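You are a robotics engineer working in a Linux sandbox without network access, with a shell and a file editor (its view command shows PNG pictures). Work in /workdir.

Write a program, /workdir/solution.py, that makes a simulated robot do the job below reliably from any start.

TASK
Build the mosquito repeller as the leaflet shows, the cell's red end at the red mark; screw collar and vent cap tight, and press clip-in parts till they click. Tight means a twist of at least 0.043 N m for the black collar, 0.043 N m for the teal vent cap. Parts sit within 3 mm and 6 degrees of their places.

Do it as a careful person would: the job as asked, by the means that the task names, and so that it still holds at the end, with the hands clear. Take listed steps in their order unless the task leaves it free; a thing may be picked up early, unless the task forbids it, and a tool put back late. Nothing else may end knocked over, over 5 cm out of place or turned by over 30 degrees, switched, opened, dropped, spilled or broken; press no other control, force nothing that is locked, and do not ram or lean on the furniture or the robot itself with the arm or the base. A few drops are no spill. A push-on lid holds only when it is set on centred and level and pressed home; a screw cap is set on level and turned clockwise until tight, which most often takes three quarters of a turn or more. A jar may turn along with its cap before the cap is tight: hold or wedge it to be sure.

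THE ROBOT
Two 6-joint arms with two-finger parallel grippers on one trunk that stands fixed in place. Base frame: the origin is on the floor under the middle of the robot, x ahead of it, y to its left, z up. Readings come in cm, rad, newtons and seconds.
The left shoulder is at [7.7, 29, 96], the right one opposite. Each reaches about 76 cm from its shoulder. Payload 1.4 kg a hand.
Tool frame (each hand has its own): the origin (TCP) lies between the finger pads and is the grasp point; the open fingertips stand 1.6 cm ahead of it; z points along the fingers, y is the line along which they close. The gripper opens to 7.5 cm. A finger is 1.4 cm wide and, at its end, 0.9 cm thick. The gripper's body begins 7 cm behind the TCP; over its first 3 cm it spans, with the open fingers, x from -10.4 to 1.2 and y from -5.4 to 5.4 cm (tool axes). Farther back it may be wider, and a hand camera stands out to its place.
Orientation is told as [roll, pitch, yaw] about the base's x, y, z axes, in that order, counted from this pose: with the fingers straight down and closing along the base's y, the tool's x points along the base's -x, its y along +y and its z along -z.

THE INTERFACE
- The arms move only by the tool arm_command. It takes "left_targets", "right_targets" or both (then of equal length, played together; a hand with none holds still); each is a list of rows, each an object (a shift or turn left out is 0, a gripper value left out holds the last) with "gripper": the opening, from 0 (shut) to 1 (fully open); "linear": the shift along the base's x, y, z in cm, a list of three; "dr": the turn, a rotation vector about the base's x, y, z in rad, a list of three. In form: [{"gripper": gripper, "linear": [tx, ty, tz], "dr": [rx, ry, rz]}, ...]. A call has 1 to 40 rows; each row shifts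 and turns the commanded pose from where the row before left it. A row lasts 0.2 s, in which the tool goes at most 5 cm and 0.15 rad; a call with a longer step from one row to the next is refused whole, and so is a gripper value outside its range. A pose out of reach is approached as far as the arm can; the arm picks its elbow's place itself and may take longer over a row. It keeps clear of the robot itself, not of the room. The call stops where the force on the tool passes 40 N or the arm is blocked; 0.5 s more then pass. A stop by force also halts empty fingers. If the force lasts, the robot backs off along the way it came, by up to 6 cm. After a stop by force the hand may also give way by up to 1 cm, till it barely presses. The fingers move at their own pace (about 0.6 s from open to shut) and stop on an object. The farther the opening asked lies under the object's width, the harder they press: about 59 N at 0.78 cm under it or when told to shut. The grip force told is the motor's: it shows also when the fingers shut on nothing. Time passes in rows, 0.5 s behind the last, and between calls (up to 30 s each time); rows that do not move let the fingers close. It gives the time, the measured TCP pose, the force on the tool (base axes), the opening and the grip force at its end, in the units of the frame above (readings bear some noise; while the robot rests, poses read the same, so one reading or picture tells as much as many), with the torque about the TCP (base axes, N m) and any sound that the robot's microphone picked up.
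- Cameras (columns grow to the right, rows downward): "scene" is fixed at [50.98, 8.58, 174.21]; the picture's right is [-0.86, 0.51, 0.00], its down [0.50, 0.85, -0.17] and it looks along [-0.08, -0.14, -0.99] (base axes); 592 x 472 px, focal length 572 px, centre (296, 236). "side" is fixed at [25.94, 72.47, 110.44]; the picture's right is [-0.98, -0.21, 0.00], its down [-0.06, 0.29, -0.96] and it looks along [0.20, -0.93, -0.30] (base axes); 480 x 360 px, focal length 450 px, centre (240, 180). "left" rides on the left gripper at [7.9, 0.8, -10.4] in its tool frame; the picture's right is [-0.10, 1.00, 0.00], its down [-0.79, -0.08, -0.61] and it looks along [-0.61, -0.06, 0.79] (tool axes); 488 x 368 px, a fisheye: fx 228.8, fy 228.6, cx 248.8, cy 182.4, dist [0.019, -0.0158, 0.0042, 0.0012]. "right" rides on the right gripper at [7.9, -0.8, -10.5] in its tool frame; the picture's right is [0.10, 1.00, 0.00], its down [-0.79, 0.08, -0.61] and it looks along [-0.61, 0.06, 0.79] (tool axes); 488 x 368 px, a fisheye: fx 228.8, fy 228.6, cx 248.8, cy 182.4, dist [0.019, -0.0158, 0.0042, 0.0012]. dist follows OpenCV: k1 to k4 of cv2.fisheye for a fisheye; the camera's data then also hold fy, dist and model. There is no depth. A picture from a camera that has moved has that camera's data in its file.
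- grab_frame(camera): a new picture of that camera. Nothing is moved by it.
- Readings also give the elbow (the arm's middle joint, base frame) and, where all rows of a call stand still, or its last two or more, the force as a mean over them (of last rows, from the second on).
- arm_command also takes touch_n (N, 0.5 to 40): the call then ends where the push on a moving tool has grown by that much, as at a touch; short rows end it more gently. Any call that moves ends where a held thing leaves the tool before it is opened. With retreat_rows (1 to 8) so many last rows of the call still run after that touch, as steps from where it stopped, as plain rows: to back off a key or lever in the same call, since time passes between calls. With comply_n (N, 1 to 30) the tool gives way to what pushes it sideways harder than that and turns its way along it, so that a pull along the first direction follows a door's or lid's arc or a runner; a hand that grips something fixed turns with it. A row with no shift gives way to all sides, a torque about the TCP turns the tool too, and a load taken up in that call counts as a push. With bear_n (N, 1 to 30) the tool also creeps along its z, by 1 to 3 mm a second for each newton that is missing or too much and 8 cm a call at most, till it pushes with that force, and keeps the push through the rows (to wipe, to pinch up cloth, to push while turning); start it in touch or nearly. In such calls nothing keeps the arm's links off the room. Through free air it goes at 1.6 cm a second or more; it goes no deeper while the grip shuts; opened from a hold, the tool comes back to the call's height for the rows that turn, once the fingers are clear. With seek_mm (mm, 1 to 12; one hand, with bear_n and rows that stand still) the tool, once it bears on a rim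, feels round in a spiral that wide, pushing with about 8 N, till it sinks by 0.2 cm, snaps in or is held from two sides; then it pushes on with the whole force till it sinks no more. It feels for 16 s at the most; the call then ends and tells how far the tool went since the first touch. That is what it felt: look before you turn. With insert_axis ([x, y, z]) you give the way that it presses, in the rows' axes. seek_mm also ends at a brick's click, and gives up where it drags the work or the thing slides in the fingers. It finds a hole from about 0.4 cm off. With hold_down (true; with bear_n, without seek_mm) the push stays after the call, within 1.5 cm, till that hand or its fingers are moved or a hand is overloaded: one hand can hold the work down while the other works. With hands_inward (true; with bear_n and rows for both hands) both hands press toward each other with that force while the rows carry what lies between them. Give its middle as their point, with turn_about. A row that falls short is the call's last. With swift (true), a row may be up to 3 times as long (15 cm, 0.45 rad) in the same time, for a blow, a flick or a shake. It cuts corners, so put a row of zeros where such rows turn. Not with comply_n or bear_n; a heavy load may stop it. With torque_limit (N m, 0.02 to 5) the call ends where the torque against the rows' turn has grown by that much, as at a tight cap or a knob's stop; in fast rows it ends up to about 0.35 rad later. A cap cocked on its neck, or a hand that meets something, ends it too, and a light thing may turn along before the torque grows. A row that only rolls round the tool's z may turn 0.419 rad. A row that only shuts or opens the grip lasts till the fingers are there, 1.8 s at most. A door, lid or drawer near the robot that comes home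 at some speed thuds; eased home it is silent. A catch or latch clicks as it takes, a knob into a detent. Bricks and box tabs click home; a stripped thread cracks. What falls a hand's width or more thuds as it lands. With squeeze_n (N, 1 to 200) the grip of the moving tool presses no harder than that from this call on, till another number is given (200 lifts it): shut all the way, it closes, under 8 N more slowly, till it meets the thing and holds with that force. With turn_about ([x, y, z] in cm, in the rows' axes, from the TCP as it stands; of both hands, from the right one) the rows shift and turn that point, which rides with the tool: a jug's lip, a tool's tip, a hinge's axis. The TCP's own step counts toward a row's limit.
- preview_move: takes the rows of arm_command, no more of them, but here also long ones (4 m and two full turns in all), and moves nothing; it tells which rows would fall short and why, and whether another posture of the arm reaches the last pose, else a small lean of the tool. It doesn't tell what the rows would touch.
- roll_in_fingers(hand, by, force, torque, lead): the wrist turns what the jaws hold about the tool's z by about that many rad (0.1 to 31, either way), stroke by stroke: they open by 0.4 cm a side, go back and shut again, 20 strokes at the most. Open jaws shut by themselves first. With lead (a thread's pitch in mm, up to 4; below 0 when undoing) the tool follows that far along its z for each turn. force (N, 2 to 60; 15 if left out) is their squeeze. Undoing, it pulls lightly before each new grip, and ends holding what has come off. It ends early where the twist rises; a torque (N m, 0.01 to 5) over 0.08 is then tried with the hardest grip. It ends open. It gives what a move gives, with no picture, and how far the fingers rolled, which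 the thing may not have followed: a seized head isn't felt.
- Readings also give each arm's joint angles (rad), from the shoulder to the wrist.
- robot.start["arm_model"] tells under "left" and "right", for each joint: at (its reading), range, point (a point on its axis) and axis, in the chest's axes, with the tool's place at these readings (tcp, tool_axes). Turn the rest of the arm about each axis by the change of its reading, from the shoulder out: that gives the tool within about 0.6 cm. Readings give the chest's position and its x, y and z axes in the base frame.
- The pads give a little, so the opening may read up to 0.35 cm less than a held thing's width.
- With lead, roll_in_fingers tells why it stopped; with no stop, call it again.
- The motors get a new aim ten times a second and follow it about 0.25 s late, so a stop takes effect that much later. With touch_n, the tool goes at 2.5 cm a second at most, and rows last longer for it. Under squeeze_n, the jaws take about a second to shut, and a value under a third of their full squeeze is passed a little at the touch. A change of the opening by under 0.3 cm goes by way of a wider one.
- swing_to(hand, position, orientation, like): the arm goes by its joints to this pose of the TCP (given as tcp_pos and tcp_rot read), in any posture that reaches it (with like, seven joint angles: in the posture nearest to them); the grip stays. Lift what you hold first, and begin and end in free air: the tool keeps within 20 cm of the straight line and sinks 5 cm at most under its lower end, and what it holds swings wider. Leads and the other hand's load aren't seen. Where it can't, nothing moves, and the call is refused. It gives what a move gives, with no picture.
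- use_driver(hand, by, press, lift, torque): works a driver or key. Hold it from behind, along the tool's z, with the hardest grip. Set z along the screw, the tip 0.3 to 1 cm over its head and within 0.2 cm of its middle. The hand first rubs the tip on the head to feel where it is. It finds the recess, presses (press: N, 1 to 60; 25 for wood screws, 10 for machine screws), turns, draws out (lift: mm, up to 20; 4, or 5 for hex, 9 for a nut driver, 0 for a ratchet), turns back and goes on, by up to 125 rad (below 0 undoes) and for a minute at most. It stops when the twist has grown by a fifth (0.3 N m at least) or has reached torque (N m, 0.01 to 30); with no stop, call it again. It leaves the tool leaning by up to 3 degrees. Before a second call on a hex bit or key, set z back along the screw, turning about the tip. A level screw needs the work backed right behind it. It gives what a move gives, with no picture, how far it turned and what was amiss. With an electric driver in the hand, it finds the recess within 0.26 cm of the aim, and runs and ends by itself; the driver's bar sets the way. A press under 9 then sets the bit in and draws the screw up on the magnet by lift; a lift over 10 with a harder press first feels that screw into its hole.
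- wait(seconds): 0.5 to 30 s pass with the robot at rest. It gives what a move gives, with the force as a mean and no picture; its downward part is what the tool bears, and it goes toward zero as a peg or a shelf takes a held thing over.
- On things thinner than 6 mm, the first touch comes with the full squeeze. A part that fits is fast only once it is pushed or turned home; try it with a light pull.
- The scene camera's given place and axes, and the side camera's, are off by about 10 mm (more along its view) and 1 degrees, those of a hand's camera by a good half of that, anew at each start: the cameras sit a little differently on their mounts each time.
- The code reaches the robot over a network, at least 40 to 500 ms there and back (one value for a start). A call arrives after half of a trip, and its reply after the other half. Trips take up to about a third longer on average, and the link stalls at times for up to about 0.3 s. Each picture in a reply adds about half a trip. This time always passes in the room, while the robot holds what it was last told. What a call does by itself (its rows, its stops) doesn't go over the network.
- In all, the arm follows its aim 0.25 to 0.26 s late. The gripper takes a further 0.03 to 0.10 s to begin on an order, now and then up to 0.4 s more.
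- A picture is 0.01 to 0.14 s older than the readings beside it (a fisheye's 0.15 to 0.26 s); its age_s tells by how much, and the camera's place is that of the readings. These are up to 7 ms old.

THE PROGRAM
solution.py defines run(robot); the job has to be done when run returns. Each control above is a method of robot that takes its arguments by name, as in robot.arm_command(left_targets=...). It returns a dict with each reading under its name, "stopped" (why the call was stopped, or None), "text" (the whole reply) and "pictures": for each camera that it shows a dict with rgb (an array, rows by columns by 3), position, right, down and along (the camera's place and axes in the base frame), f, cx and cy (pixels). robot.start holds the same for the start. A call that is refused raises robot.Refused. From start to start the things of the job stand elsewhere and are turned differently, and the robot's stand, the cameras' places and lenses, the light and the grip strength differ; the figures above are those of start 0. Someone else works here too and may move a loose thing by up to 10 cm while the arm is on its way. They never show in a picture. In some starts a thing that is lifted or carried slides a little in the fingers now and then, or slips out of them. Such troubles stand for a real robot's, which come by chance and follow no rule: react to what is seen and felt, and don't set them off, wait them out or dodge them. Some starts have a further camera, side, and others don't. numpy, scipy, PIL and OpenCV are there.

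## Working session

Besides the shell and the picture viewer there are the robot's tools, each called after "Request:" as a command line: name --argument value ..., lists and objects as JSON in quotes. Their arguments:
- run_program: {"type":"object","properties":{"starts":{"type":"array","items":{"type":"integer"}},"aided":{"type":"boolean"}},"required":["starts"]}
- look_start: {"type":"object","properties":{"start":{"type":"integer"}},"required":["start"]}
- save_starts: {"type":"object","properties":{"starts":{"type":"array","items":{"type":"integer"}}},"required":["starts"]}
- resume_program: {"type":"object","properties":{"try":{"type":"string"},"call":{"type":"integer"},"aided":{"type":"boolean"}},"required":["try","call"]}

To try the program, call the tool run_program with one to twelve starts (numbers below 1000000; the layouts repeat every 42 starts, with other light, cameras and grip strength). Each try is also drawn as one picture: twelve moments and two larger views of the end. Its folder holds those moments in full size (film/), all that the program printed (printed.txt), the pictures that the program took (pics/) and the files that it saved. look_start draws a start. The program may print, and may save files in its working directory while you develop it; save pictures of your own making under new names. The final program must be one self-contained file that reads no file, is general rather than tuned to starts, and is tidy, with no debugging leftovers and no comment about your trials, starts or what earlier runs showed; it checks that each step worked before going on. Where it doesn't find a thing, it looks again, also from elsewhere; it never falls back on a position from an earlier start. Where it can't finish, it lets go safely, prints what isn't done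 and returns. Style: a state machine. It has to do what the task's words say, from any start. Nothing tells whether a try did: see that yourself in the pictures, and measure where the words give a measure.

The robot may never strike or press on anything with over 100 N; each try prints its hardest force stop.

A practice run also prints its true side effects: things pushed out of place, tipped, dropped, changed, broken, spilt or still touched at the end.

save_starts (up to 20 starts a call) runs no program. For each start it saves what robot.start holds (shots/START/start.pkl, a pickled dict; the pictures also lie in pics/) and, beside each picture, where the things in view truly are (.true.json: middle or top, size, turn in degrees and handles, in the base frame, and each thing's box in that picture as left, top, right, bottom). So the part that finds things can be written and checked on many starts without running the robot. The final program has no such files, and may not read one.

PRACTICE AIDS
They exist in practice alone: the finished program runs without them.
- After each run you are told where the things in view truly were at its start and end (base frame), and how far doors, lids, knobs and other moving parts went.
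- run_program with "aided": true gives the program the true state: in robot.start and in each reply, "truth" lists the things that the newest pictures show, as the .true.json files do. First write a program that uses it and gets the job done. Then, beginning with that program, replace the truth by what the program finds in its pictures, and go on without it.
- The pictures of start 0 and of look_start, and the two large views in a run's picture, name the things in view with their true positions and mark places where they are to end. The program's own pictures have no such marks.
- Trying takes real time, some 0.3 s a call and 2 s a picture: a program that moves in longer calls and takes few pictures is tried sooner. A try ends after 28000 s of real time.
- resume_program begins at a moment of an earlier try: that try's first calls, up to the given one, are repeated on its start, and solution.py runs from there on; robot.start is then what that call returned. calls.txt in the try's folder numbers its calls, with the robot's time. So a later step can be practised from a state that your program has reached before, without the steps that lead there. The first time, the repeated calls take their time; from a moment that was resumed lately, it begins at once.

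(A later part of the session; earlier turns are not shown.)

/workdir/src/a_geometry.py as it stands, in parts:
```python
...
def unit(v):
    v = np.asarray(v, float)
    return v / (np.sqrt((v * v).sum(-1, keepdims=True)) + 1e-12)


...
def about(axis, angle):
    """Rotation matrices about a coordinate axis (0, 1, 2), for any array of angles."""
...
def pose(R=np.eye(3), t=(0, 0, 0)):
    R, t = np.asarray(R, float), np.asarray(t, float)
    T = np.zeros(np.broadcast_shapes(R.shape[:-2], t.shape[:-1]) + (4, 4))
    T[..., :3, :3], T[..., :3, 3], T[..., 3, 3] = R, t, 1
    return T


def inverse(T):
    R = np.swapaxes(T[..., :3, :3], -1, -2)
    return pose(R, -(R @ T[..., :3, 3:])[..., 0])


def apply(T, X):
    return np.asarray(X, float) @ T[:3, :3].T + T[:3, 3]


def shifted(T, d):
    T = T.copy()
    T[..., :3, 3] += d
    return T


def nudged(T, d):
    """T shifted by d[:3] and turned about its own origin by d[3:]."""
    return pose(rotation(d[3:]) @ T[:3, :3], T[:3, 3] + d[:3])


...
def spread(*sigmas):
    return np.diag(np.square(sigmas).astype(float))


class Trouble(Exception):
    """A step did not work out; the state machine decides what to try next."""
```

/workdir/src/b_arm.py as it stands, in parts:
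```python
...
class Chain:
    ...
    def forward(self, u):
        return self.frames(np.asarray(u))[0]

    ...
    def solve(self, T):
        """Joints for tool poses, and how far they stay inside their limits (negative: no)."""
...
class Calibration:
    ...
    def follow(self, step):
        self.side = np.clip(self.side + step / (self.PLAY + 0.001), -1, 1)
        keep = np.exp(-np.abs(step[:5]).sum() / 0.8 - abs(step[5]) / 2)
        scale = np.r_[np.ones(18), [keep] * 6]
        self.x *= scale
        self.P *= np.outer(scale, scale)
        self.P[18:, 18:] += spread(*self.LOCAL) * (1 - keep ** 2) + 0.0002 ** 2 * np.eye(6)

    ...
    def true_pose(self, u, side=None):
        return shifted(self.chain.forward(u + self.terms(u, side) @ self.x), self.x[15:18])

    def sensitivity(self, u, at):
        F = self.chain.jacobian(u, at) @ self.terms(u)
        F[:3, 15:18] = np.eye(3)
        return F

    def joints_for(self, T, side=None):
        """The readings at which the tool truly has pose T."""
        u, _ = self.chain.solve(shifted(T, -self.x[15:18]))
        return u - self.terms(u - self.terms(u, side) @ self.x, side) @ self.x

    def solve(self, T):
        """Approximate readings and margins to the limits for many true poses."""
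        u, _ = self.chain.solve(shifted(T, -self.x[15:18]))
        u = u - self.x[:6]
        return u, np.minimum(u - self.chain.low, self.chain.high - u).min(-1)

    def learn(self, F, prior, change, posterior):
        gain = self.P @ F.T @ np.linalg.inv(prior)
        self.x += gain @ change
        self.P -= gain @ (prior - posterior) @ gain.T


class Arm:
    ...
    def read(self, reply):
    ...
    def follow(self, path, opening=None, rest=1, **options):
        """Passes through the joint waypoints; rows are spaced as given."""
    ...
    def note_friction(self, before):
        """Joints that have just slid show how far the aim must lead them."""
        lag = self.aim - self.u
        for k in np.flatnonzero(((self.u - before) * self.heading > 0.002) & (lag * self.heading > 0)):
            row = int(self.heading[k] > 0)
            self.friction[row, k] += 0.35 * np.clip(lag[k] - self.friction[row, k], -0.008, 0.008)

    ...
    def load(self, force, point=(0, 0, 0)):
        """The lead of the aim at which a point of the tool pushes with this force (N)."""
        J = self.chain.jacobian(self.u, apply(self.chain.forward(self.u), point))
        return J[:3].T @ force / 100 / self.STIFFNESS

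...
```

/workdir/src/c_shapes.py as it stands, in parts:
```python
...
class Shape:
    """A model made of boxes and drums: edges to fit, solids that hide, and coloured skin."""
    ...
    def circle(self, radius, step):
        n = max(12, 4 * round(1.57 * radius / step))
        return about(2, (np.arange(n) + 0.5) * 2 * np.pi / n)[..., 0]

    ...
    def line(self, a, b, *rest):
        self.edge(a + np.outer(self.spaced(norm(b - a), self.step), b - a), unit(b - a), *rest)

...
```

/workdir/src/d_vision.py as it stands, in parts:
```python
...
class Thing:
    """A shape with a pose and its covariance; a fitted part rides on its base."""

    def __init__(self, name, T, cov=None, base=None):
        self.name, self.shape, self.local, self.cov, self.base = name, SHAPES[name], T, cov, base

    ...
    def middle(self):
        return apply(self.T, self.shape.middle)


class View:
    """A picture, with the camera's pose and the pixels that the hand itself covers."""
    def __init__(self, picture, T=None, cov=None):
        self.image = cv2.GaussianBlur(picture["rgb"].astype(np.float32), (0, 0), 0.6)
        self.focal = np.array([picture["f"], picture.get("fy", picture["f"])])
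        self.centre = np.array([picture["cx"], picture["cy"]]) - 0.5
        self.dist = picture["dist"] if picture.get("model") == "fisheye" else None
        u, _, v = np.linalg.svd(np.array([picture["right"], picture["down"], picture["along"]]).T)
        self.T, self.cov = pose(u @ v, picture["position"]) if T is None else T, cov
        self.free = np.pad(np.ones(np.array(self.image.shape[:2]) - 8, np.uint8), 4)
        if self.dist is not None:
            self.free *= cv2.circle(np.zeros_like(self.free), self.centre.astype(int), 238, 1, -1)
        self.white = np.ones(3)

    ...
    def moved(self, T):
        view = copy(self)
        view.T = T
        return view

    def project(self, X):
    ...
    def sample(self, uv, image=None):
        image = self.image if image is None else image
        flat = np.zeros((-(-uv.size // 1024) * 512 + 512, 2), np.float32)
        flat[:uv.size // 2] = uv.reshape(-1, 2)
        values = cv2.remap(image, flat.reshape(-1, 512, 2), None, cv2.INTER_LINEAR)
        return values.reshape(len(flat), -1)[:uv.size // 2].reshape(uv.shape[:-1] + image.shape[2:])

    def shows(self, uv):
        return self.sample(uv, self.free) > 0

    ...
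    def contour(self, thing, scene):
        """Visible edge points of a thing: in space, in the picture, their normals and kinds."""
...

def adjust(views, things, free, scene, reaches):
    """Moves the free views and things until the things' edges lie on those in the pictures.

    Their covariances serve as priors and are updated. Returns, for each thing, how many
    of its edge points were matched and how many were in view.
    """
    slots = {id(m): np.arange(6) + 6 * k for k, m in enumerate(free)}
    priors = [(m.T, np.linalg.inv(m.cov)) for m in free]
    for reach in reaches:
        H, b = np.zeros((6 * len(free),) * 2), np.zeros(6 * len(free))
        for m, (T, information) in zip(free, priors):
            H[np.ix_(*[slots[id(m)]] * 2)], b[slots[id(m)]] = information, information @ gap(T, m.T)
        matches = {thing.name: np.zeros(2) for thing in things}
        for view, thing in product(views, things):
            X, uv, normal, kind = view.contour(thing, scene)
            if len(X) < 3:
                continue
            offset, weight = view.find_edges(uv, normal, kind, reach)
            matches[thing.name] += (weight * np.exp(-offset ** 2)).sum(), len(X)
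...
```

```bash
cd /workdir; cat > src/e_room.py <<'E'


# ---------------------------------------------------------------- room for the hands

def finger_side(z):
    """A finger's least x and its thickness, at z in the tool frame."""
    return (np.interp(z, [-7, -4.4, 0.1, 1.6], [-7.5, -5.7, -1.8, -0.7]),
            np.interp(z, [-7, -4.9, -1.2, 1.6], [2.6, 2.2, 0.9, 0.9]))


def hand_points(opening):
    """Points on the fingers, and on the rest of the hand, in the tool frame."""
    fingers = []
    for z in (1.6, 1.0, 0.2, -0.8, -2, -3.3, -4.6, -6):
        back, thick = finger_side(z)
        fingers += product(np.linspace(back, 0.7, 4), np.outer([-1, 1], opening / 2 + np.array([0, thick])).flat, [z])
    body = [*product(np.linspace(-10.4, 1.2, 7), np.linspace(-5.4, 5.4, 7), [-7]),
            *product([-10.4, 1.2], np.linspace(-5.4, 5.4, 7), [-10]),
            *product([3, 5, 7, 9, 10.4], [-3, -1, 1, 3], [-9]),
            *product([-9, 0], [-4, 0, 4], [-13, -16, -19, -22, -25])]
    return np.array(fingers), np.array(body)


class Relief:
    """Height maps of the table and what stands on it, grown by a fine and a coarse margin."""

    CELL, ORIGIN, SIZE = 0.2, np.array([0.0, -80.0]), (500, 800)

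    def __init__(self, things, blanket=0.0):
        top = np.full(self.SIZE, TABLE + blanket, np.float32)
        x, y = (self.ORIGIN[k] + self.CELL * np.arange(self.SIZE[k]) for k in range(2))
        for thing in things:
            if thing.name == "pad":
                ahead, aside = x - thing.middle[0], y - thing.middle[1]
                leaflet = np.outer(np.clip((ahead - 12) * 1.45, 0, 28), np.abs(aside - 9.5) < 22.5)
                top = np.maximum(top, (TABLE + leaflet).astype(np.float32))
            for hull in thing.shape.hulls:
                X = apply(thing.T, hull)
                outline = cv2.convexHull(((X[:, :2] - self.ORIGIN) / self.CELL * 16).astype(np.int32)[:, ::-1])
                inside = cv2.fillConvexPoly(np.zeros(self.SIZE, np.uint8), outline, 1, shift=4) > 0
                top[inside] = np.maximum(top[inside], X[:, 2].max())
        self.fine, self.coarse = (cv2.dilate(top, cv2.getStructuringElement(cv2.MORPH_ELLIPSE, (n, n))) for n in (3, 13))

    def height(self, X, top):
        i = np.clip(np.rint((X[..., :2] - self.ORIGIN) / self.CELL).astype(int), 0, np.array(self.SIZE) - 1)
        return top[i[..., 0], i[..., 1]]

    def above(self, T, points, top):
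        X = points @ np.swapaxes(T[..., :3, :3], -1, -2) + T[..., None, :3, 3]
        return (X[..., 2] - self.height(X, top)).min(-1)

    def close_room(self, T, opening):
        """Room under the fingers at work; the hand's body must keep a wider berth."""
        fingers, body = hand_points(opening)
        return np.minimum(self.above(T, fingers, self.fine), self.above(T, body, self.coarse) - 0.4)

    def wide_room(self, T, opening, load=()):
        """Room under the hand and its load when under way."""
        return self.above(T, np.vstack([*hand_points(opening), np.reshape(load, (-1, 3))]), self.coarse)
E
cat > src/f_hand.py <<'E'


# ---------------------------------------------------------------- a hand with its camera

FINGER_OUTLINE = np.array([(-5.638, 0.261, -4.361), (-1.791, 0.013, 0.064), (-0.542, 0.036, 1.6), (0.547, 0.036, 1.6),
                           (0.547, 0.312, 1.6), (0.634, 0.744, -1.195), (0.749, 2.163, -4.886), (0.769, 2.31, -5.54)])
FINGER_OUTWARD = [-EY, -EY, EZ - EY, EZ, EY, EY, EY]
BODY_ROW = 262
ROUGH, FINE = (12, 9, 7, 5, 4, 3, 2, 2), (6, 4, 3, 2, 2)


def finger_outlines(opening):
    return [((FINGER_OUTLINE + [0, opening / 2, 0]) * [1, side, 1], np.array([1, side, 1])) for side in (-1, 1)]


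def pad_evidence(view, places):
    """How well the pad's rim, bluer inside than out, fits at each of these places."""
    blue = cv2.GaussianBlur(np.log((view.image[..., 2] + 5) / (view.image[..., 0] + 5)), (0, 0), 1.5)
    along = np.linspace(-0.9, 0.9, 9)
    rim = np.array([(s, t)[::k] for s in (-1, 1) for t in along for k in (-1, 1)])
    outward = np.trunc(rim)
    inner, outer = (view.project(places[:, None] + np.c_[rim * PAD_HALF + d * outward, [PAD_TOP] * len(rim)])
                    for d in (-1.0, 1.8))
    contrast = np.clip(view.sample(inner, blue) - view.sample(outer, blue) - 0.4, -0.4, 0.6)
    return (contrast * view.shows(inner) * view.shows(outer)).sum(1)


def table_grid(low, high, step):
    x, y = np.meshgrid(*(np.arange(a, b + 1e-6, step) for a, b in zip(low, high)), indexing="ij")
    return np.stack([x, y, TABLE + 0 * x], -1)


class Hand(Arm):
    """An arm that knows where its camera is and finds its way over the table."""

    def __init__(self, robot, name):
        super().__init__(robot, name)
        self.held, self.opening, self.white = None, self.OPEN, np.ones(3)
        picture = robot.start["pictures"][name]
        self.mount = inverse(self.chain.forward(self.u)) @ View(picture).T
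        self.fit_mount(picture)

    def fit_mount(self, picture):
        """Finds the camera's true place on the hand from the outline of the fingers."""
        shape = Shape(BLACK, 0.25)
        for outline, mirror in finger_outlines(self.width):
            for a, b, outward in zip(outline, outline[1:], FINGER_OUTWARD):
                facing = unit(self.mount[:3, 3] - a)
                shape.line(a, b, facing, facing, outward * mirror, DARK)
        fingers, told, best = Thing("fingers", np.eye(4), shape=shape), View(picture, self.mount), 0
        told.free[BODY_ROW:] = 0
        for shift in product((-0.7, 0, 0.7), repeat=3):
            view = told.moved(shifted(told.T, shift))
            view.cov = spread(*[0.6] * 3, *[0.005] * 3)
            matched = adjust([view], [fingers], [view], [], ROUGH)["fingers"][0]
            if matched > best:
                best, self.mount = matched, view.T

    def view_of(self, picture):
        view = View(picture, self.mount)
        for outline, _ in finger_outlines(self.width):
            polygon = np.rint(view.project(outline)).astype(np.int32)
            polygon = np.vstack([polygon, [(polygon[-1, 0], 368), (polygon[0, 0], 368)]])
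            cv2.polylines(cv2.fillPoly(view.free, [polygon], 0), [polygon], True, 0, 5)
        view.free[BODY_ROW:, 60:-60] = 0
        view.T, view.white = self.tool @ self.mount, self.white
        view.sensitivity = self.cal.sensitivity(self.u, view.eye - self.cal.x[15:18])
        view.cov = view.sensitivity @ self.cal.P @ view.sensitivity.T + spread(*[0.01] * 3, *[0.0005] * 3)
        return view

    def snap(self):
        return self.view_of(self.robot.grab_frame(camera=self.name)["pictures"][self.name])

    def locate(self, view, landmarks, scene):
        """Fits the view to fixed landmarks and learns the arm's errors from that."""
        expected, prior = view.T, view.cov
        reaches = FINE
        if np.sqrt(np.trace(prior[3:, 3:])) > 0.025:
            pad = next(thing for thing in landmarks if thing.name == "pad").T[:3, 3]
            places = table_grid(pad[:2] - 8, pad[:2] + 8, 0.5).reshape(-1, 3)
            start, reaches = shifted(view.T, pad - places[pad_evidence(view, places).argmax()]), ROUGH
        else:
            start = view.T
        matched, seen = sum(adjust([view], landmarks, [view], scene, reaches, [start]).values())
        change = gap(view.T, expected)
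        if matched < max(12, 0.3 * seen) or change @ np.linalg.solve(prior, change) > 60:
            view.T, view.cov = expected, prior
            return False
        self.cal.learn(view.sensitivity, prior, change, view.cov)
        return True

    @property
    def load_points(self):
        return apply(self.held.T, self.held.shape.corners) if self.held else ()

    def line_to(self, T, start=None, step=1.5):
        """Joint waypoints along a straight line."""
        start = self.tool if start is None else start
        d = gap(T, start)
        n = int(max(norm(d[:3]) / step, norm(d[3:]) / 0.08)) + 1
        return [self.cal.joints_for(nudged(start, d * k / n)) for k in range(1, n + 1)]

    def clear_above(self, T, relief, opening):
        """The lowest pose straight above T from which the hand can travel."""
        poses = shifted(np.tile(T, (29, 1, 1)), np.outer(np.arange(29) / 2, EZ))
        poses = poses[:max(1, np.argmin(np.r_[self.cal.solve(poses)[1] > 0.01, False]))]
        return poses[np.argmax(np.r_[relief.wide_room(poses[:-1], opening, self.load_points) > 1.2, True])]

    def travel(self, T, relief, opening=None):
        """Goes up, over everything on the way, and straight down to T."""
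        opening = self.opening if opening is None else opening
        widest = max(opening, self.width)
        leave, arrive = self.clear_above(self.tool, relief, self.width), self.clear_above(T, relief, widest)
        a, b = self.cal.joints_for(leave), self.cal.joints_for(arrive)
        least = min(1.0, *relief.wide_room(np.array([leave, arrive]), widest, self.load_points)) - 0.3
        for lift in np.arange(0, 0.7, 0.08):
            s = np.linspace(0, 1, 61)[:, None]
            path = a + (b - a) * np.clip(s * 1.4 - 0.2, 0, 1) + np.minimum(1, 4 * np.minimum(s, 1 - s)) * lift * np.array([0, -1, 0, 0.5, 0, 0])
            path = np.clip(path, self.chain.low, self.chain.high)
            tools = shifted(self.chain.forward(path + self.cal.x[:6]), self.cal.x[15:18])
            if relief.wide_room(tools, widest, self.load_points).min() > least:
                break
        else:
            raise Trouble(f"no way for the {self.name} hand")
        length = np.r_[0, np.cumsum(np.abs(np.diff(path, axis=0) / [0.08, 0.08, 0.1, 0.1, 0.1, 0.13]).max(1) + 1e-6)]
        marks = length[-1] * (1 - (1 - np.linspace(0, 1, int(1.3 * length[-1]) + 2)[1:]) ** 1.3)
        path = np.array([np.interp(marks, length, column) for column in path.T]).T
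        if norm(gap(leave, self.tool)) > 0.1:
            self.follow(self.line_to(leave), rest=0)
        before, self.opening = self.u, opening
        descent = self.line_to(T, arrive, 1.0) if norm(gap(T, arrive)) > 0.1 else []
        self.follow([*path, *[b] * bool(descent), *descent], None if self.held else opening, rest=2)
        self.note_friction(before)

    def vantage(self, point, distance, relief, bearing=0.0, slant=0.45):
        """A tool pose from which the camera sees the point well, from about this side."""
        away = point - self.chain.base
        bearings, slants, distances = (g.ravel() for g in np.meshgrid(
            np.arange(-1.6, 1.61, 0.2), np.arange(0.15, 1.2, 0.1), distance * np.array([1, 1.15, 1.35, 1.6, 2])))
        turn = about(2, np.arctan2(away[1], away[0]) + bearings)
        ahead = np.arctan2(-self.mount[0, 2], self.mount[2, 2])
        R = turn @ about(1, ahead - slants - 0.3) @ DOWN
        eye = point - distances[:, None] * (turn @ about(1, -slants) @ -EZ)
        T = pose(R, eye - R @ self.mount[:3, 3])
        cost = np.abs(bearings - bearing) + 2 * np.abs(slants - slant) + 3 * (distances / distance - 1)
        cost += 100 * ((self.cal.solve(T)[1] < 0.06) | (relief.wide_room(T, self.OPEN, self.load_points) < 1.3))
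        return T[cost.argmin()], cost.min()

    def park(self, relief):
        u = np.array([0.55 * np.sign(self.chain.base[1]), 0.15, 0.15, -0.3, 0, 0])
        if np.abs(u - self.u).max() > 0.1:
            self.travel(self.cal.true_pose(u), relief)
E
python3 - <<'E'
s=open('src/d_vision.py').read()
s=s.replace('''    def __init__(self, name, T, cov=None, base=None):
        self.name, self.shape, self.local, self.cov, self.base = name, SHAPES[name], T, cov, base''','''    def __init__(self, name, T, cov=None, base=None, shape=None):
        self.name, self.local, self.cov, self.base = name, T, cov, base
        self.shape = shape or SHAPES[name]''')
s=s.replace("def adjust(views, things, free, scene, reaches):","def adjust(views, things, free, scene, reaches, starts=()):")
s=s.replace('''for m in free]
    for reach in reaches:''','''for m in free]
    for m, T in zip(free, starts):
        m.T = T
    for reach in reaches:''')
s=s.replace("self.white = np.ones(3)","self.white, self.sensitivity = np.ones(3), None")
open('src/d_vision.py','w').write(s)
E
cat > dev/lib.py <<'E'
import glob,pickle,os,sys,time
def source(skip=()): return ''.join(open(f).read() for f in sorted(glob.glob('/workdir/src/*.py')) if os.path.basename(f)[0] not in skip)
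exec(compile(source(),'/workdir/dev/_joined.py','exec'))
np.set_printoptions(precision=2,suppress=True,linewidth=190)
NAMES=dict(foot='weighted heater foot',cell='green heater cell',refill='amber refill',wick='beige wick',cover='teal cell cover',holder='white wick holder',collar='black collar',shell='white heater shell',ring='brown heating ring',cap='teal vent cap',button='orange button cap',lens='green lamp lens',pad='grey parts pad')
SHORT={v:k for k,v in NAMES.items()}
def start_of(s): return pickle.load(open(f'/workdir/shots/{s}/start.pkl','rb'))
def truth_of(s):
    import json
    return {SHORT[t['name']]:t for f in glob.glob(f'/workdir/shots/{s%42}/pics/*.true.json') for t in json.load(open(f))['things'] if t['name'] in SHORT}
def pack(p): return {**p,'rgb':cv2.imencode('.png',p['rgb'])[1]}
def unpack(p): return {**p,'rgb':cv2.imdecode(p['rgb'],1)}
def stream(f):
    with open(f,'rb') as h:
        while True:
            try: yield pickle.load(h)
            except EOFError: return
def tile(ims,cols):
    h=max(i.shape[0] for i in ims);w=max(i.shape[1] for i in ims)
    M=np.zeros((h*((len(ims)+cols-1)//cols),w*cols,3),np.uint8)
    for k,i in enumerate(ims): M[k//cols*h:k//cols*h+i.shape[0],k%cols*w:k%cols*w+i.shape[1]]=i
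    return M
def save(f,im): cv2.imwrite('/workdir/v/'+f,im[...,::-1])
def draw(v,things,z=1,scene=None,at=None,size=None,gain=1,dots=True):
    im=np.clip(v.image*gain*(.6+.4*v.free[...,None]),0,255).astype(np.uint8);o=np.zeros(2)
    if at is not None: o=np.array(at)-size/2/z
    im=cv2.warpAffine(im,np.array([[z,0,-o[0]*z],[0,z,-o[1]*z]],float),(size,size) if size else (int(im.shape[1]*z),int(im.shape[0]*z)),flags=cv2.INTER_CUBIC)
    for t in things if dots else ():
        for u in v.contour(t,things if scene is None else scene)[1]: cv2.circle(im,tuple(np.round((u-o)*z*16).astype(int)),10,(255,0,255),-1,cv2.LINE_AA,4)
    return im
class Fake:
    def __init__(s,st): s.start=st
E
cd dev; export OMP_NUM_THREADS=1 OPENBLAS_NUM_THREADS=1; cat > t6.py <<'E'
from lib import *
E=[];ims=[]
for s in range(48):
    r=Fake(start_of(s));t0=time.time();H=[Hand(r,n) for n in('left','right')];t1=time.time()
    V=[h.view_of(r.start['pictures'][h.name]) for h in H]+[View(r.start['pictures']['scene'])]
    G=table_grid((25,-35),(65,20),1)
    S=[pad_evidence(v,G.reshape(-1,3)).reshape(G.shape[:2]) for v in V]
    tot=sum(cv2.dilate(a,np.ones((5,5))) for a in S);tot=cv2.GaussianBlur(tot,(0,0),1.5)
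    tr=np.array(truth_of(s)['pad']['centre'][:2]);f=lambda a:G.reshape(-1,3)[a.argmax(),:2]-tr
    print(s,f(tot),[(f(a).round(0).tolist(),int(a.max())) for a in S],H[0].mount[:3,3],H[1].mount[:3,3],round(t1-t0,2),round(time.time()-t1,2))
    if s<6: ims+=[draw(v,[])[100:300,80:420] for v in V[:2]]
save('c.png',tile(ims,4))
E
python3 t6.py
```

```text
0 [0.2 1.5] [([0.0, 0.0], 10), ([-2.0, -8.0], 4), ([0.0, 4.0], 10)] [  8.49   0.94 -11.87] [  8.23  -0.85 -10.92] 1.71 0.15
1 [0.2 0.5] [([0.0, -0.0], 9), ([0.0, 2.0], 10), ([0.0, 2.0], 15)] [  8.73   1.04 -11.21] [  7.93  -1.   -11.08] 1.66 0.15
2 [0.2 0.5] [([24.0, 16.0], 3), ([0.0, -0.0], 5), ([2.0, 0.0], 3)] [  8.13   0.77 -10.51] [  8.35  -1.23 -10.93] 1.78 0.13
3 [ 0.2 -0.5] [([2.0, -2.0], 2), ([0.0, 2.0], 4), ([-1.0, -0.0], 6)] [  8.22   0.61 -11.21] [  8.05  -0.41 -10.68] 1.73 0.13
4 [-0.8 -1.5] [([0.0, -2.0], 3), ([-1.0, -0.0], 5), ([-1.0, -0.0], 5)] [  7.63   0.83 -10.89] [ 7.18 -0.99 -9.22] 1.98 0.2
5 [ 0.2 -0.5] [([-1.0, -2.0], 7), ([-1.0, -0.0], 6), ([1.0, -2.0], 5)] [  8.42   0.99 -10.63] [  8.1   -0.7  -10.58] 1.71 0.13
6 [-1.8  0.5] [([-2.0, -0.0], 7), ([-1.0, 0.0], 8), ([-2.0, 2.0], 3)] [  7.57   0.55 -10.36] [  8.17  -0.81 -10.04] 2.18 0.14
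7 [0.2 1.5] [([-1.0, 0.0], 6), ([0.0, 0.0], 11), ([-1.0, 2.0], 9)] [ 7.53  1.01 -9.69] [  7.27  -0.64 -10.29] 2.3 0.17
8 [0.2 0.5] [([3.0, 0.0], 6), ([0.0, 2.0], 7), ([-2.0, 0.0], 5)] [  7.36   0.53 -10.77] [  7.5   -0.99 -10.  ] 1.8 0.14
9 [0.2 0.5] [([-1.0, 2.0], 8), ([0.0, -2.0], 6), ([1.0, 0.0], 6)] [  7.14   0.93 -10.16] [  8.02  -0.81 -10.79] 1.96 0.18
10 [-0.8 -0.5] [([-2.0, -2.0], 6), ([-2.0, -2.0], 4), ([-1.0, 0.0], 13)] [  7.7    1.01 -10.59] [  7.96  -0.64 -10.65] 2.04 0.16
11 [ 0.2 -0.5] [([-1.0, 0.0], 8), ([-1.0, -2.0], 7), ([1.0, 0.0], 3)] [  8.     1.07 -10.34] [  7.58  -0.6  -10.09] 1.89 0.18
12 [ 0.2 -1.5] [([1.0, -6.0], 6), ([-3.0, -2.0], 3), ([0.0, -2.0], 14)] [  8.26   0.92 -10.76] [  7.72  -1.02 -10.73] 1.79 0.12
13 [-1.8 -0.5] [([2.0, -4.0], 6), ([-3.0, 2.0], 11), ([-3.0, -0.0], 14)] [  8.12   0.9  -11.29] [  8.17  -1.05 -10.41] 1.58 0.15
14 [ 0.2 -0.5] [([2.0, -2.0], 8), ([-2.0, -0.0], 7), ([-1.0, -0.0], 10)] [  8.54   1.14 -11.5 ] [  9.06  -0.55 -11.18] 1.76 0.15
15 [0.2 1.5] [([0.0, 0.0], 5), ([2.0, 2.0], 8), ([-2.0, 0.0], 9)] [  8.03   0.6  -10.5 ] [  7.95  -0.87 -11.27] 2.17 0.18
16 [0.2 0.5] [([2.0, 2.0], 1), ([-1.0, 2.0], 6), ([0.0, 0.0], 12)] [ 7.83  0.52 -9.79] [  8.11  -0.88 -10.84] 1.78 0.13
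17 [0.2 0.5] [([-1.0, 2.0], 3), ([-2.0, -2.0], 5), ([1.0, 0.0], 17)] [  7.82   1.03 -10.06] [  7.15  -0.78 -10.47] 1.99 0.16
18 [-0.8  1.5] [([-1.0, -2.0], 5), ([-1.0, 0.0], 6), ([-2.0, 2.0], 10)] [ 7.13  1.25 -9.91] [  8.04  -0.12 -10.8 ] 1.82 0.12
19 [-0.8 -1.5] [([0.0, -2.0], 9), ([-1.0, -2.0], 10), ([-1.0, -0.0], 6)] [  8.19   1.36 -10.76] [  8.29  -0.77 -12.01] 2.1 0.17
20 [-0.8  0.5] [([-2.0, -0.0], 4), ([-1.0, 2.0], 9), ([0.0, -0.0], 4)] [ 6.65  0.2  -9.82] [ 7.29 -0.73 -9.08] 1.72 0.13
21 [-0.8 -0.5] [([0.0, 0.0], 6), ([-1.0, 2.0], 7), ([-1.0, -2.0], 7)] [  8.72   1.41 -11.45] [  8.01  -0.39 -10.31] 2.06 0.17
22 [-1.8 -0.5] [([-2.0, -2.0], 7), ([-3.0, -2.0], 3), ([-2.0, 2.0], 11)] [  7.54   0.63 -10.48] [  7.91  -1.14 -11.16] 1.83 0.14
23 [ 0.2 -1.5] [([-1.0, -4.0], 4), ([2.0, 2.0], 9), ([-1.0, -2.0], 6)] [  8.12   0.98 -10.64] [  8.14  -1.1  -10.42] 1.97 0.15
24 [0.2 0.5] [([1.0, 0.0], 7), ([-2.0, 0.0], 6), ([-1.0, -0.0], 11)] [ 7.96  1.2  -9.99] [  8.81  -1.59 -11.16] 1.88 0.16
25 [ 1.2 -1.5] [([1.0, -2.0], 9), ([3.0, -0.0], 8), ([-1.0, -0.0], 15)] [  7.18   0.6  -10.15] [ 7.45 -0.66 -9.81] 1.92 0.16
26 [-0.8 -0.5] [([-1.0, -0.0], 10), ([-2.0, -2.0], 6), ([-1.0, 0.0], 13)] [  8.01   0.71 -10.53] [ 8.36 -0.5  -9.9 ] 1.79 0.17
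27 [ 0.2 -0.5] [([-1.0, -2.0], 5), ([-2.0, -0.0], 5), ([2.0, -0.0], 10)] [  8.     0.53 -10.38] [  7.66  -1.56 -10.91] 1.9 0.17
28 [1.2 1.5] [([0.0, 0.0], 3), ([2.0, 4.0], 8), ([0.0, 0.0], 9)] [  8.36   0.87 -10.55] [  8.59  -0.55 -10.76] 2.25 0.14
29 [-0.8  0.5] [([-1.0, -2.0], 4), ([0.0, 0.0], 11), ([-2.0, 0.0], 4)] [ 7.19  0.48 -9.83] [ 7.97 -0.86 -9.76] 2.22 0.21
30 [0.2 0.5] [([0.0, 2.0], 4), ([-1.0, 0.0], 10), ([-1.0, 2.0], 4)] [ 7.24  0.82 -9.66] [  7.93  -0.74 -10.32] 2.54 0.15
31 [ 0.2 -0.5] [([2.0, -2.0], 5), ([0.0, 0.0], 9), ([-2.0, 0.0], 8)] [  7.45   0.49 -10.17] [  8.2   -1.23 -10.55] 2.35 0.37
32 [-1.8 -1.5] [([1.0, -6.0], 2), ([-2.0, -0.0], 5), ([-3.0, -2.0], 4)] [ 8.08  1.3  -9.27] [  8.07  -0.9  -10.86] 2.19 0.19
33 [-0.8 -0.5] [([-2.0, 0.0], 6), ([1.0, -2.0], 8), ([-2.0, -0.0], 9)] [  7.94   1.09 -11.46] [  8.39  -1.72 -11.09] 1.96 0.14
34 [0.2 0.5] [([2.0, -2.0], 3), ([0.0, 2.0], 10), ([-1.0, 0.0], 10)] [  7.83   0.46 -11.4 ] [  7.68  -0.74 -10.17] 2.41 0.19
35 [-1.8 -1.5] [([-2.0, -2.0], 11), ([0.0, -0.0], 7), ([-3.0, 0.0], 4)] [  8.44   1.07 -11.28] [  8.17   0.27 -11.06] 1.84 0.14
36 [-0.8  0.5] [([-1.0, -0.0], 9), ([-1.0, -0.0], 9), ([-1.0, 2.0], 9)] [  7.74   0.93 -10.36] [ 6.83 -0.51 -9.16] 1.81 0.13
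37 [ 0.2 -1.5] [([2.0, -2.0], 7), ([2.0, -2.0], 5), ([-3.0, -0.0], 15)] [ 6.69  0.76 -9.68] [ 7.37 -0.76 -9.4 ] 1.96 0.15
38 [0.2 0.5] [([-2.0, -0.0], 10), ([-2.0, -2.0], 6), ([0.0, 2.0], 15)] [  8.65   0.72 -11.04] [  7.94  -1.09 -10.48] 2.38 0.12
39 [-1.8 -0.5] [([-1.0, -4.0], 5), ([-1.0, 0.0], 9), ([-3.0, 0.0], 6)] [  8.36   0.5  -10.98] [ 7.85 -0.18 -9.73] 1.77 0.15
40 [-0.8 -0.5] [([-1.0, 0.0], 3), ([-3.0, -2.0], 5), ([-1.0, -0.0], 13)] [  7.79   0.45 -10.21] [  8.2   -0.23 -10.25] 1.71 0.13
41 [ 0.2 -0.5] [([-1.0, -0.0], 8), ([0.0, 0.0], 8), ([1.0, -0.0], 4)] [  8.23   0.44 -11.14] [  8.41  -0.94 -10.17] 1.82 0.16
42 [ 0.2 -0.5] [([1.0, 0.0], 12), ([-2.0, -8.0], 4), ([0.0, 0.0], 14)] [  7.76   0.5  -10.24] [  7.49  -0.5  -10.36] 1.93 0.12
43 [0.2 0.5] [([1.0, 0.0], 8), ([0.0, 2.0], 10), ([1.0, 0.0], 6)] [  8.23   0.59 -10.43] [  7.73  -0.81 -10.67] 1.95 0.12
44 [ 0.2 -0.5] [([-2.0, 2.0], 4), ([-1.0, -2.0], 6), ([0.0, -2.0], 11)] [  8.18   0.22 -10.44] [  7.92  -0.36 -10.11] 1.78 0.14
45 [ 0.2 -1.5] [([1.0, -2.0], 2), ([-2.0, -2.0], 4), ([0.0, -2.0], 14)] [  7.84   0.97 -10.45] [  8.31  -1.01 -10.53] 1.71 0.16
46 [ 0.2 -0.5] [([0.0, -4.0], 4), ([-2.0, -0.0], 6), ([0.0, 0.0], 15)] [  8.     0.69 -10.15] [  8.03  -0.59 -10.66] 2.13 0.15
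47 [ 0.2 -0.5] [([0.0, -2.0], 8), ([1.0, -2.0], 7), ([0.0, -0.0], 15)] [  7.83   0.77 -10.45] [  8.72  -1.38 -11.42] 1.79 0.12
```

```bash
cd /workdir
cat > solution.py <<'E'
import os,sys
os.environ['OMP_NUM_THREADS']=os.environ['OPENBLAS_NUM_THREADS']='1'
sys.path.insert(0,'/workdir/dev')
from lib import *
def run(robot):
    f=open('log.txt','w');P=lambda *a:print(*a,file=f,flush=True);out=open('views.pkl','wb')
    s=int(os.getcwd().split('start')[-1]);tr=truth_of(s)
    H=[Hand(robot,n) for n in('left','right')]
    V=[h.view_of(robot.start['pictures'][h.name]) for h in H]+[View(robot.start['pictures']['scene'])]
    G=table_grid((25,-35),(65,20),1)
    tot=cv2.GaussianBlur(sum(cv2.dilate(pad_evidence(v,G.reshape(-1,3)).reshape(G.shape[:2]),np.ones((5,5))) for v in V),(0,0),1.5)
    pad=Thing('pad',pose(t=G.reshape(-1,3)[tot.argmax()]));off=np.r_[pad.T[:2,3]-tr['pad']['centre'][:2],0]
    pickle.dump(dict(pad=pad.T,off=off,mount={h.name:h.mount for h in H},start={k:v for k,v in robot.start.items() if k!='pictures'},pics={k:pack(p) for k,p in robot.start['pictures'].items()}),out)
    boxes=[Thing('x',pose(t=np.array(t['centre'])+off),shape=Shape(0,5).box(-np.array([r,r,r*.5+1]),np.array([r,r,t['foot_top_z'][1]-t['centre'][2]]))) for k,t in tr.items() if k!='pad' for r in [norm(t['size'][:2])/2 if k not in('wick',) else 1]]
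    def look(h,point,d,relief,tag,**k):
        T,c=h.vantage(point,d,relief,**k)
        if c>100: return P('no vantage',tag)
        h.travel(T,relief);h.read(robot.wait(seconds=.5))
        p=robot.grab_frame(camera=h.name)['pictures'][h.name];v=h.view_of(p);e=v.T;sg=np.sqrt(np.diag(v.cov))
        ok=h.locate(v,[pad],[]);g=gap(v.T,e)
        P(h.name,tag,round(c,1),ok,g*[10,10,10,57,57,57],sg*[10,10,10,57,57,57],'miss',gap(e,T@h.mount)[:3])
        pickle.dump(dict(pic=pack(p),hand=h.name,tag=tag,T=v.T,cov=v.cov,ok=ok,u=h.u,side=h.cal.side,width=h.width,expected=e),out)
    c=pad.T[:3,3];wide=Relief([pad],9.5);near=Relief([pad]+boxes)
    L,R=H;L.park(wide)
    for h,o,spots in((R,L,[((0,-8),0),((2,-20),-.6),((0,-2),.5),((3,-16),.4)]),(L,R,[((0,8),0),((0,26),.3),((0,2),-.4),((3,20),-.7)])):
        for d,b in spots: look(h,c+[*d,0],31,wide,'survey',bearing=b)
        for k,t in tr.items():
            X=np.array(t['centre'])+off
            if k=='pad' or norm(X-h.chain.base)>norm(X-o.chain.base): continue
            odd=t['tilt']>0 and k!='cell'
            if not odd and (s+len(k)+ord(k[0]))%2: continue
            for b in(-.6,.6): look(h,X,19,near,k,bearing=b)
        h.park(wide)
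    out.close()
E
```

```text
(no output)
```

Request:
run_program --starts '[3,5]'

```text
start 3: the program ran to its end; ended at 100 s after 53 calls; force stops 0; side effects: none; picture: runs/009_start3/film.png
truly, at the start (base frame, cm): weighted heater foot middle [56.0, 18.1, 76.6], turned -162.0 degrees; green heater cell middle [59.8, -23.5, 77.1], turned -90.0 degrees; amber refill middle [59.1, -9.8, 79.1], turned -167.0 degrees; beige wick middle [61.0, -17.0, 79.4], turned -90.0 degrees; teal cell cover middle [56.3, -35.1, 75.9], turned 133.0 degrees; white wick holder middle [44.1, 10.9, 75.7], turned 30.0 degrees; black collar middle [50.6, -18.9, 77.5], turned 158.0 degrees; white heater shell middle [60.4, 1.7, 80.1], turned -141.0 degrees; brown heating ring middle [53.8, -10.7, 77.1], turned -90.0 degrees; teal vent cap middle [50.8, 4.8, 76.2], turned -25.0 degrees; orange button cap middle [46.3, -10.7, 76.6], turned -90.0 degrees; green lamp lens middle [40.6, -23.6, 75.6], turned -90.0 degrees; grey parts pad middle [53.8, -12.5, 75.7], turned -90.0 degrees
truly, at the end (base frame, cm): weighted heater foot middle [56.0, 18.1, 76.6], turned -162.0 degrees; green heater cell middle [59.8, -23.5, 77.1], turned -90.0 degrees; amber refill middle [59.1, -9.8, 79.1], turned -167.0 degrees; beige wick middle [61.0, -17.0, 79.4], turned -90.0 degrees; teal cell cover middle [56.3, -35.1, 75.9], turned 133.0 degrees; white wick holder middle [44.1, 10.9, 75.7], turned 30.0 degrees; black collar middle [50.6, -18.9, 77.5], turned 158.0 degrees; white heater shell middle [60.4, 1.7, 80.1], turned -141.0 degrees; brown heating ring middle [53.8, -10.7, 77.1], turned -90.0 degrees; teal vent cap middle [50.8, 4.8, 76.2], turned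 -25.0 degrees; orange button cap middle [46.3, -10.7, 76.6], turned -90.0 degrees; green lamp lens middle [40.6, -23.6, 75.6], turned -90.0 degrees

start 5: the program ran to its end; ended at 103 s after 59 calls; force stops 0; side effects: none; picture: runs/009_start5/film.png
truly, at the start (base frame, cm): weighted heater foot middle [41.3, 23.0, 76.6], turned -173.0 degrees; green heater cell middle [49.8, -18.5, 77.1], turned -90.0 degrees; amber refill middle [44.7, 13.3, 76.5], turned -1.0 degrees; beige wick middle [51.0, -12.0, 79.4], turned -90.0 degrees; teal cell cover middle [32.4, -20.5, 76.1], turned 17.0 degrees; white wick holder middle [36.3, 2.3, 76.5], turned -90.0 degrees; black collar middle [52.4, -25.0, 76.3], turned -178.0 degrees; white heater shell middle [52.1, 10.2, 78.7], turned -167.0 degrees; brown heating ring middle [43.8, -5.7, 77.1], turned -90.0 degrees; teal vent cap middle [33.2, -5.1, 77.6], turned -121.0 degrees; orange button cap middle [36.6, 10.8, 75.8], turned -87.0 degrees; green lamp lens middle [37.5, -27.7, 75.8], turned -171.0 degrees; grey parts pad middle [43.8, -7.5, 75.7], turned -90.0 degrees; mosquito repeller leaflet middle [66.5, 2.0, 88.3], turned -90.0 degrees
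truly, at the end (base frame, cm): weighted heater foot middle [41.3, 23.0, 76.6], turned -173.0 degrees; green heater cell middle [49.8, -18.5, 77.1], turned -90.0 degrees; amber refill middle [44.7, 13.3, 76.5], turned -1.0 degrees; beige wick middle [51.0, -12.0, 79.4], turned -90.0 degrees; teal cell cover middle [32.4, -20.5, 76.1], turned 17.0 degrees; white wick holder middle [36.3, 2.3, 76.5], turned -90.0 degrees; black collar middle [52.4, -25.0, 76.3], turned -178.0 degrees; white heater shell middle [52.1, 10.2, 78.7], turned -167.0 degrees; brown heating ring middle [43.8, -5.7, 77.1], turned -90.0 degrees; teal vent cap middle [33.2, -5.1, 77.6], turned -121.0 degrees; orange button cap middle [36.6, 10.8, 75.8], turned -87.0 degrees; green lamp lens middle [37.5, -27.7, 75.8], turned -171.0 degrees; grey parts pad middle [43.8, -7.5, 75.7], turned -90.0 degrees
```

```bash
cd /workdir; cat runs/009_start3/log.txt; head -12 runs/009_start5/log.txt
```

```text
right survey 0.0 True [ 2.91 -4.55  3.1   0.05  0.92 -0.65] [25.82 27.45 14.63  1.81  3.28  2.44] miss [0.06 0.13 0.01]
right survey 0.0 True [ 0.08 -0.13  0.01  0.21 -0.03 -0.24] [2.6  2.08 1.89 0.31 0.54 0.42] miss [ 0.05 -0.08  0.06]
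right survey 0.1 True [ 0.52 -0.66 -0.84 -0.17  0.27  0.21] [1.98 1.93 2.29 0.36 0.53 0.41] miss [ 0.04 -0.21 -0.28]
right survey 0.2 True [-0.56  0.08  0.23  0.05  0.01 -0.29] [1.75 1.55 1.56 0.25 0.44 0.35] miss [0.13 0.11 0.27]
right cell 1.2 True [ 0.19 -0.33 -1.47  0.13  0.12  0.04] [1.62 1.73 1.79 0.29 0.48 0.37] miss [-0.08 -0.13 -0.69]
right cell 0.4 True [-0.4  -0.12  0.76 -0.04  0.15  0.26] [1.42 1.66 1.85 0.28 0.48 0.36] miss [0.01 0.4  0.41]
right wick 0.8 True [ 0.43 -0.11  0.59  0.07 -0.06 -0.1 ] [1.38 1.66 1.88 0.31 0.46 0.35] miss [ 0.33 -0.19  0.45]
right wick 0.6 True [-0.58 -0.18 -0.22 -0.1   0.21  0.27] [1.33 1.61 1.73 0.27 0.45 0.34] miss [0.09 0.39 0.52]
right collar 0.0 True [ 0.25  0.11 -0.18 -0.16 -0.05 -0.15] [1.51 1.45 1.62 0.27 0.45 0.36] miss [-0.01 -0.09 -0.18]
right collar 0.0 True [ 0.02 -0.54 -0.57  0.02 -0.08  0.06] [1.22 1.41 1.4  0.26 0.4  0.34] miss [-0.11 -0.29 -0.15]
right lens 0.0 True [ 1.54  1.44  2.92 -0.29  0.48 -0.29] [2.2  1.38 1.92 0.26 0.49 0.36] miss [-0.11  0.18  0.18]
right lens 0.0 True [-0.61 -1.09  0.62 -0.13  0.21  0.32] [1.37 1.23 1.24 0.25 0.39 0.33] miss [ 0.07 -0.23  0.04]
left survey 0.6 True [ 8.9  -1.16 -6.64  2.62 -1.64 -3.27] [26.79 27.29 16.01  2.44  2.9   2.44] miss [-0.06  0.2   0.03]
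left survey 0.3 True [-0.03 -0.86 -3.1  -0.42  0.57  0.28] [3.01 2.04 2.23 0.41 0.55 0.44] miss [ 0.09  0.01 -0.23]
left survey 0.6 True [-0.91  0.82 -2.43 -0.28 -0.27  0.33] [2.12 1.8  2.48 0.39 0.5  0.41] miss [0.04 0.16 0.45]
left survey 0.5 True [-3.85  0.58  4.7  -0.13  0.26  0.18] [1.56 1.63 1.9  0.29 0.47 0.36] miss [ 0.03 -0.2  -0.35]
right survey 0.0 True [ 2.16 -6.53  0.28 -1.51 -1.06  2.47] [26.18 26.59 11.68  1.99  3.09  2.44] miss [ 0.14  0.25 -0.15]
right survey 0.0 True [-1.91  0.49  1.04  0.38 -0.   -0.25] [2.71 2.18 1.53 0.29 0.49 0.38] miss [ 0.09 -0.08 -0.12]
right survey 0.1 True [ 0.91 -0.28 -0.26 -0.37  0.1   0.25] [1.99 1.87 1.92 0.39 0.51 0.43] miss [-0.17 -0.14 -0.04]
right survey 0.0 True [ 0.11  0.03  0.34  0.13 -0.07 -0.3 ] [1.8  1.35 1.49 0.26 0.47 0.35] miss [ 0.02  0.31 -0.17]
right cell 0.2 True [ 0.36 -0.39  0.93  0.11 -0.04 -0.07] [1.59 1.8  2.49 0.28 0.52 0.39] miss [ 0.04 -0.11  0.2 ]
right cell 0.0 True [ 0.33 -0.36 -0.31 -0.11  0.06  0.27] [1.45 1.45 1.98 0.29 0.46 0.35] miss [-0.28 -0.05  0.17]
right wick 0.2 True [-0.18 -1.   -0.61 -0.1   0.22 -0.01] [1.45 1.43 1.75 0.29 0.45 0.35] miss [-0.07 -0.18  0.13]
right wick 0.0 True [-0.    0.16 -0.96 -0.23  0.03  0.13] [1.58 1.51 1.77 0.3  0.44 0.36] miss [0.02 0.01 0.23]
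right cover 0.0 True [ 0.72  0.03  2.47 -0.16  0.64 -0.21] [2.17 1.47 1.53 0.29 0.5  0.38] miss [-0.05 -0.02  0.24]
right cover 0.0 True [-0.69 -0.58  1.5  -0.51  0.05  0.27] [1.4  1.23 1.11 0.27 0.39 0.33] miss [ 0.08 -0.14  0.03]
right collar 0.0 True [ 0.9   1.11  0.62  0.16 -0.26 -0.12] [1.37 1.67 1.66 0.26 0.46 0.37] miss [0.04 0.18 0.12]
right collar 0.0 True [ 0.33 -0.54 -0.38  0.21 -0.04  0.07] [1.2  1.4  1.67 0.25 0.42 0.33] miss [-0.05 -0.15 -0.35]
```

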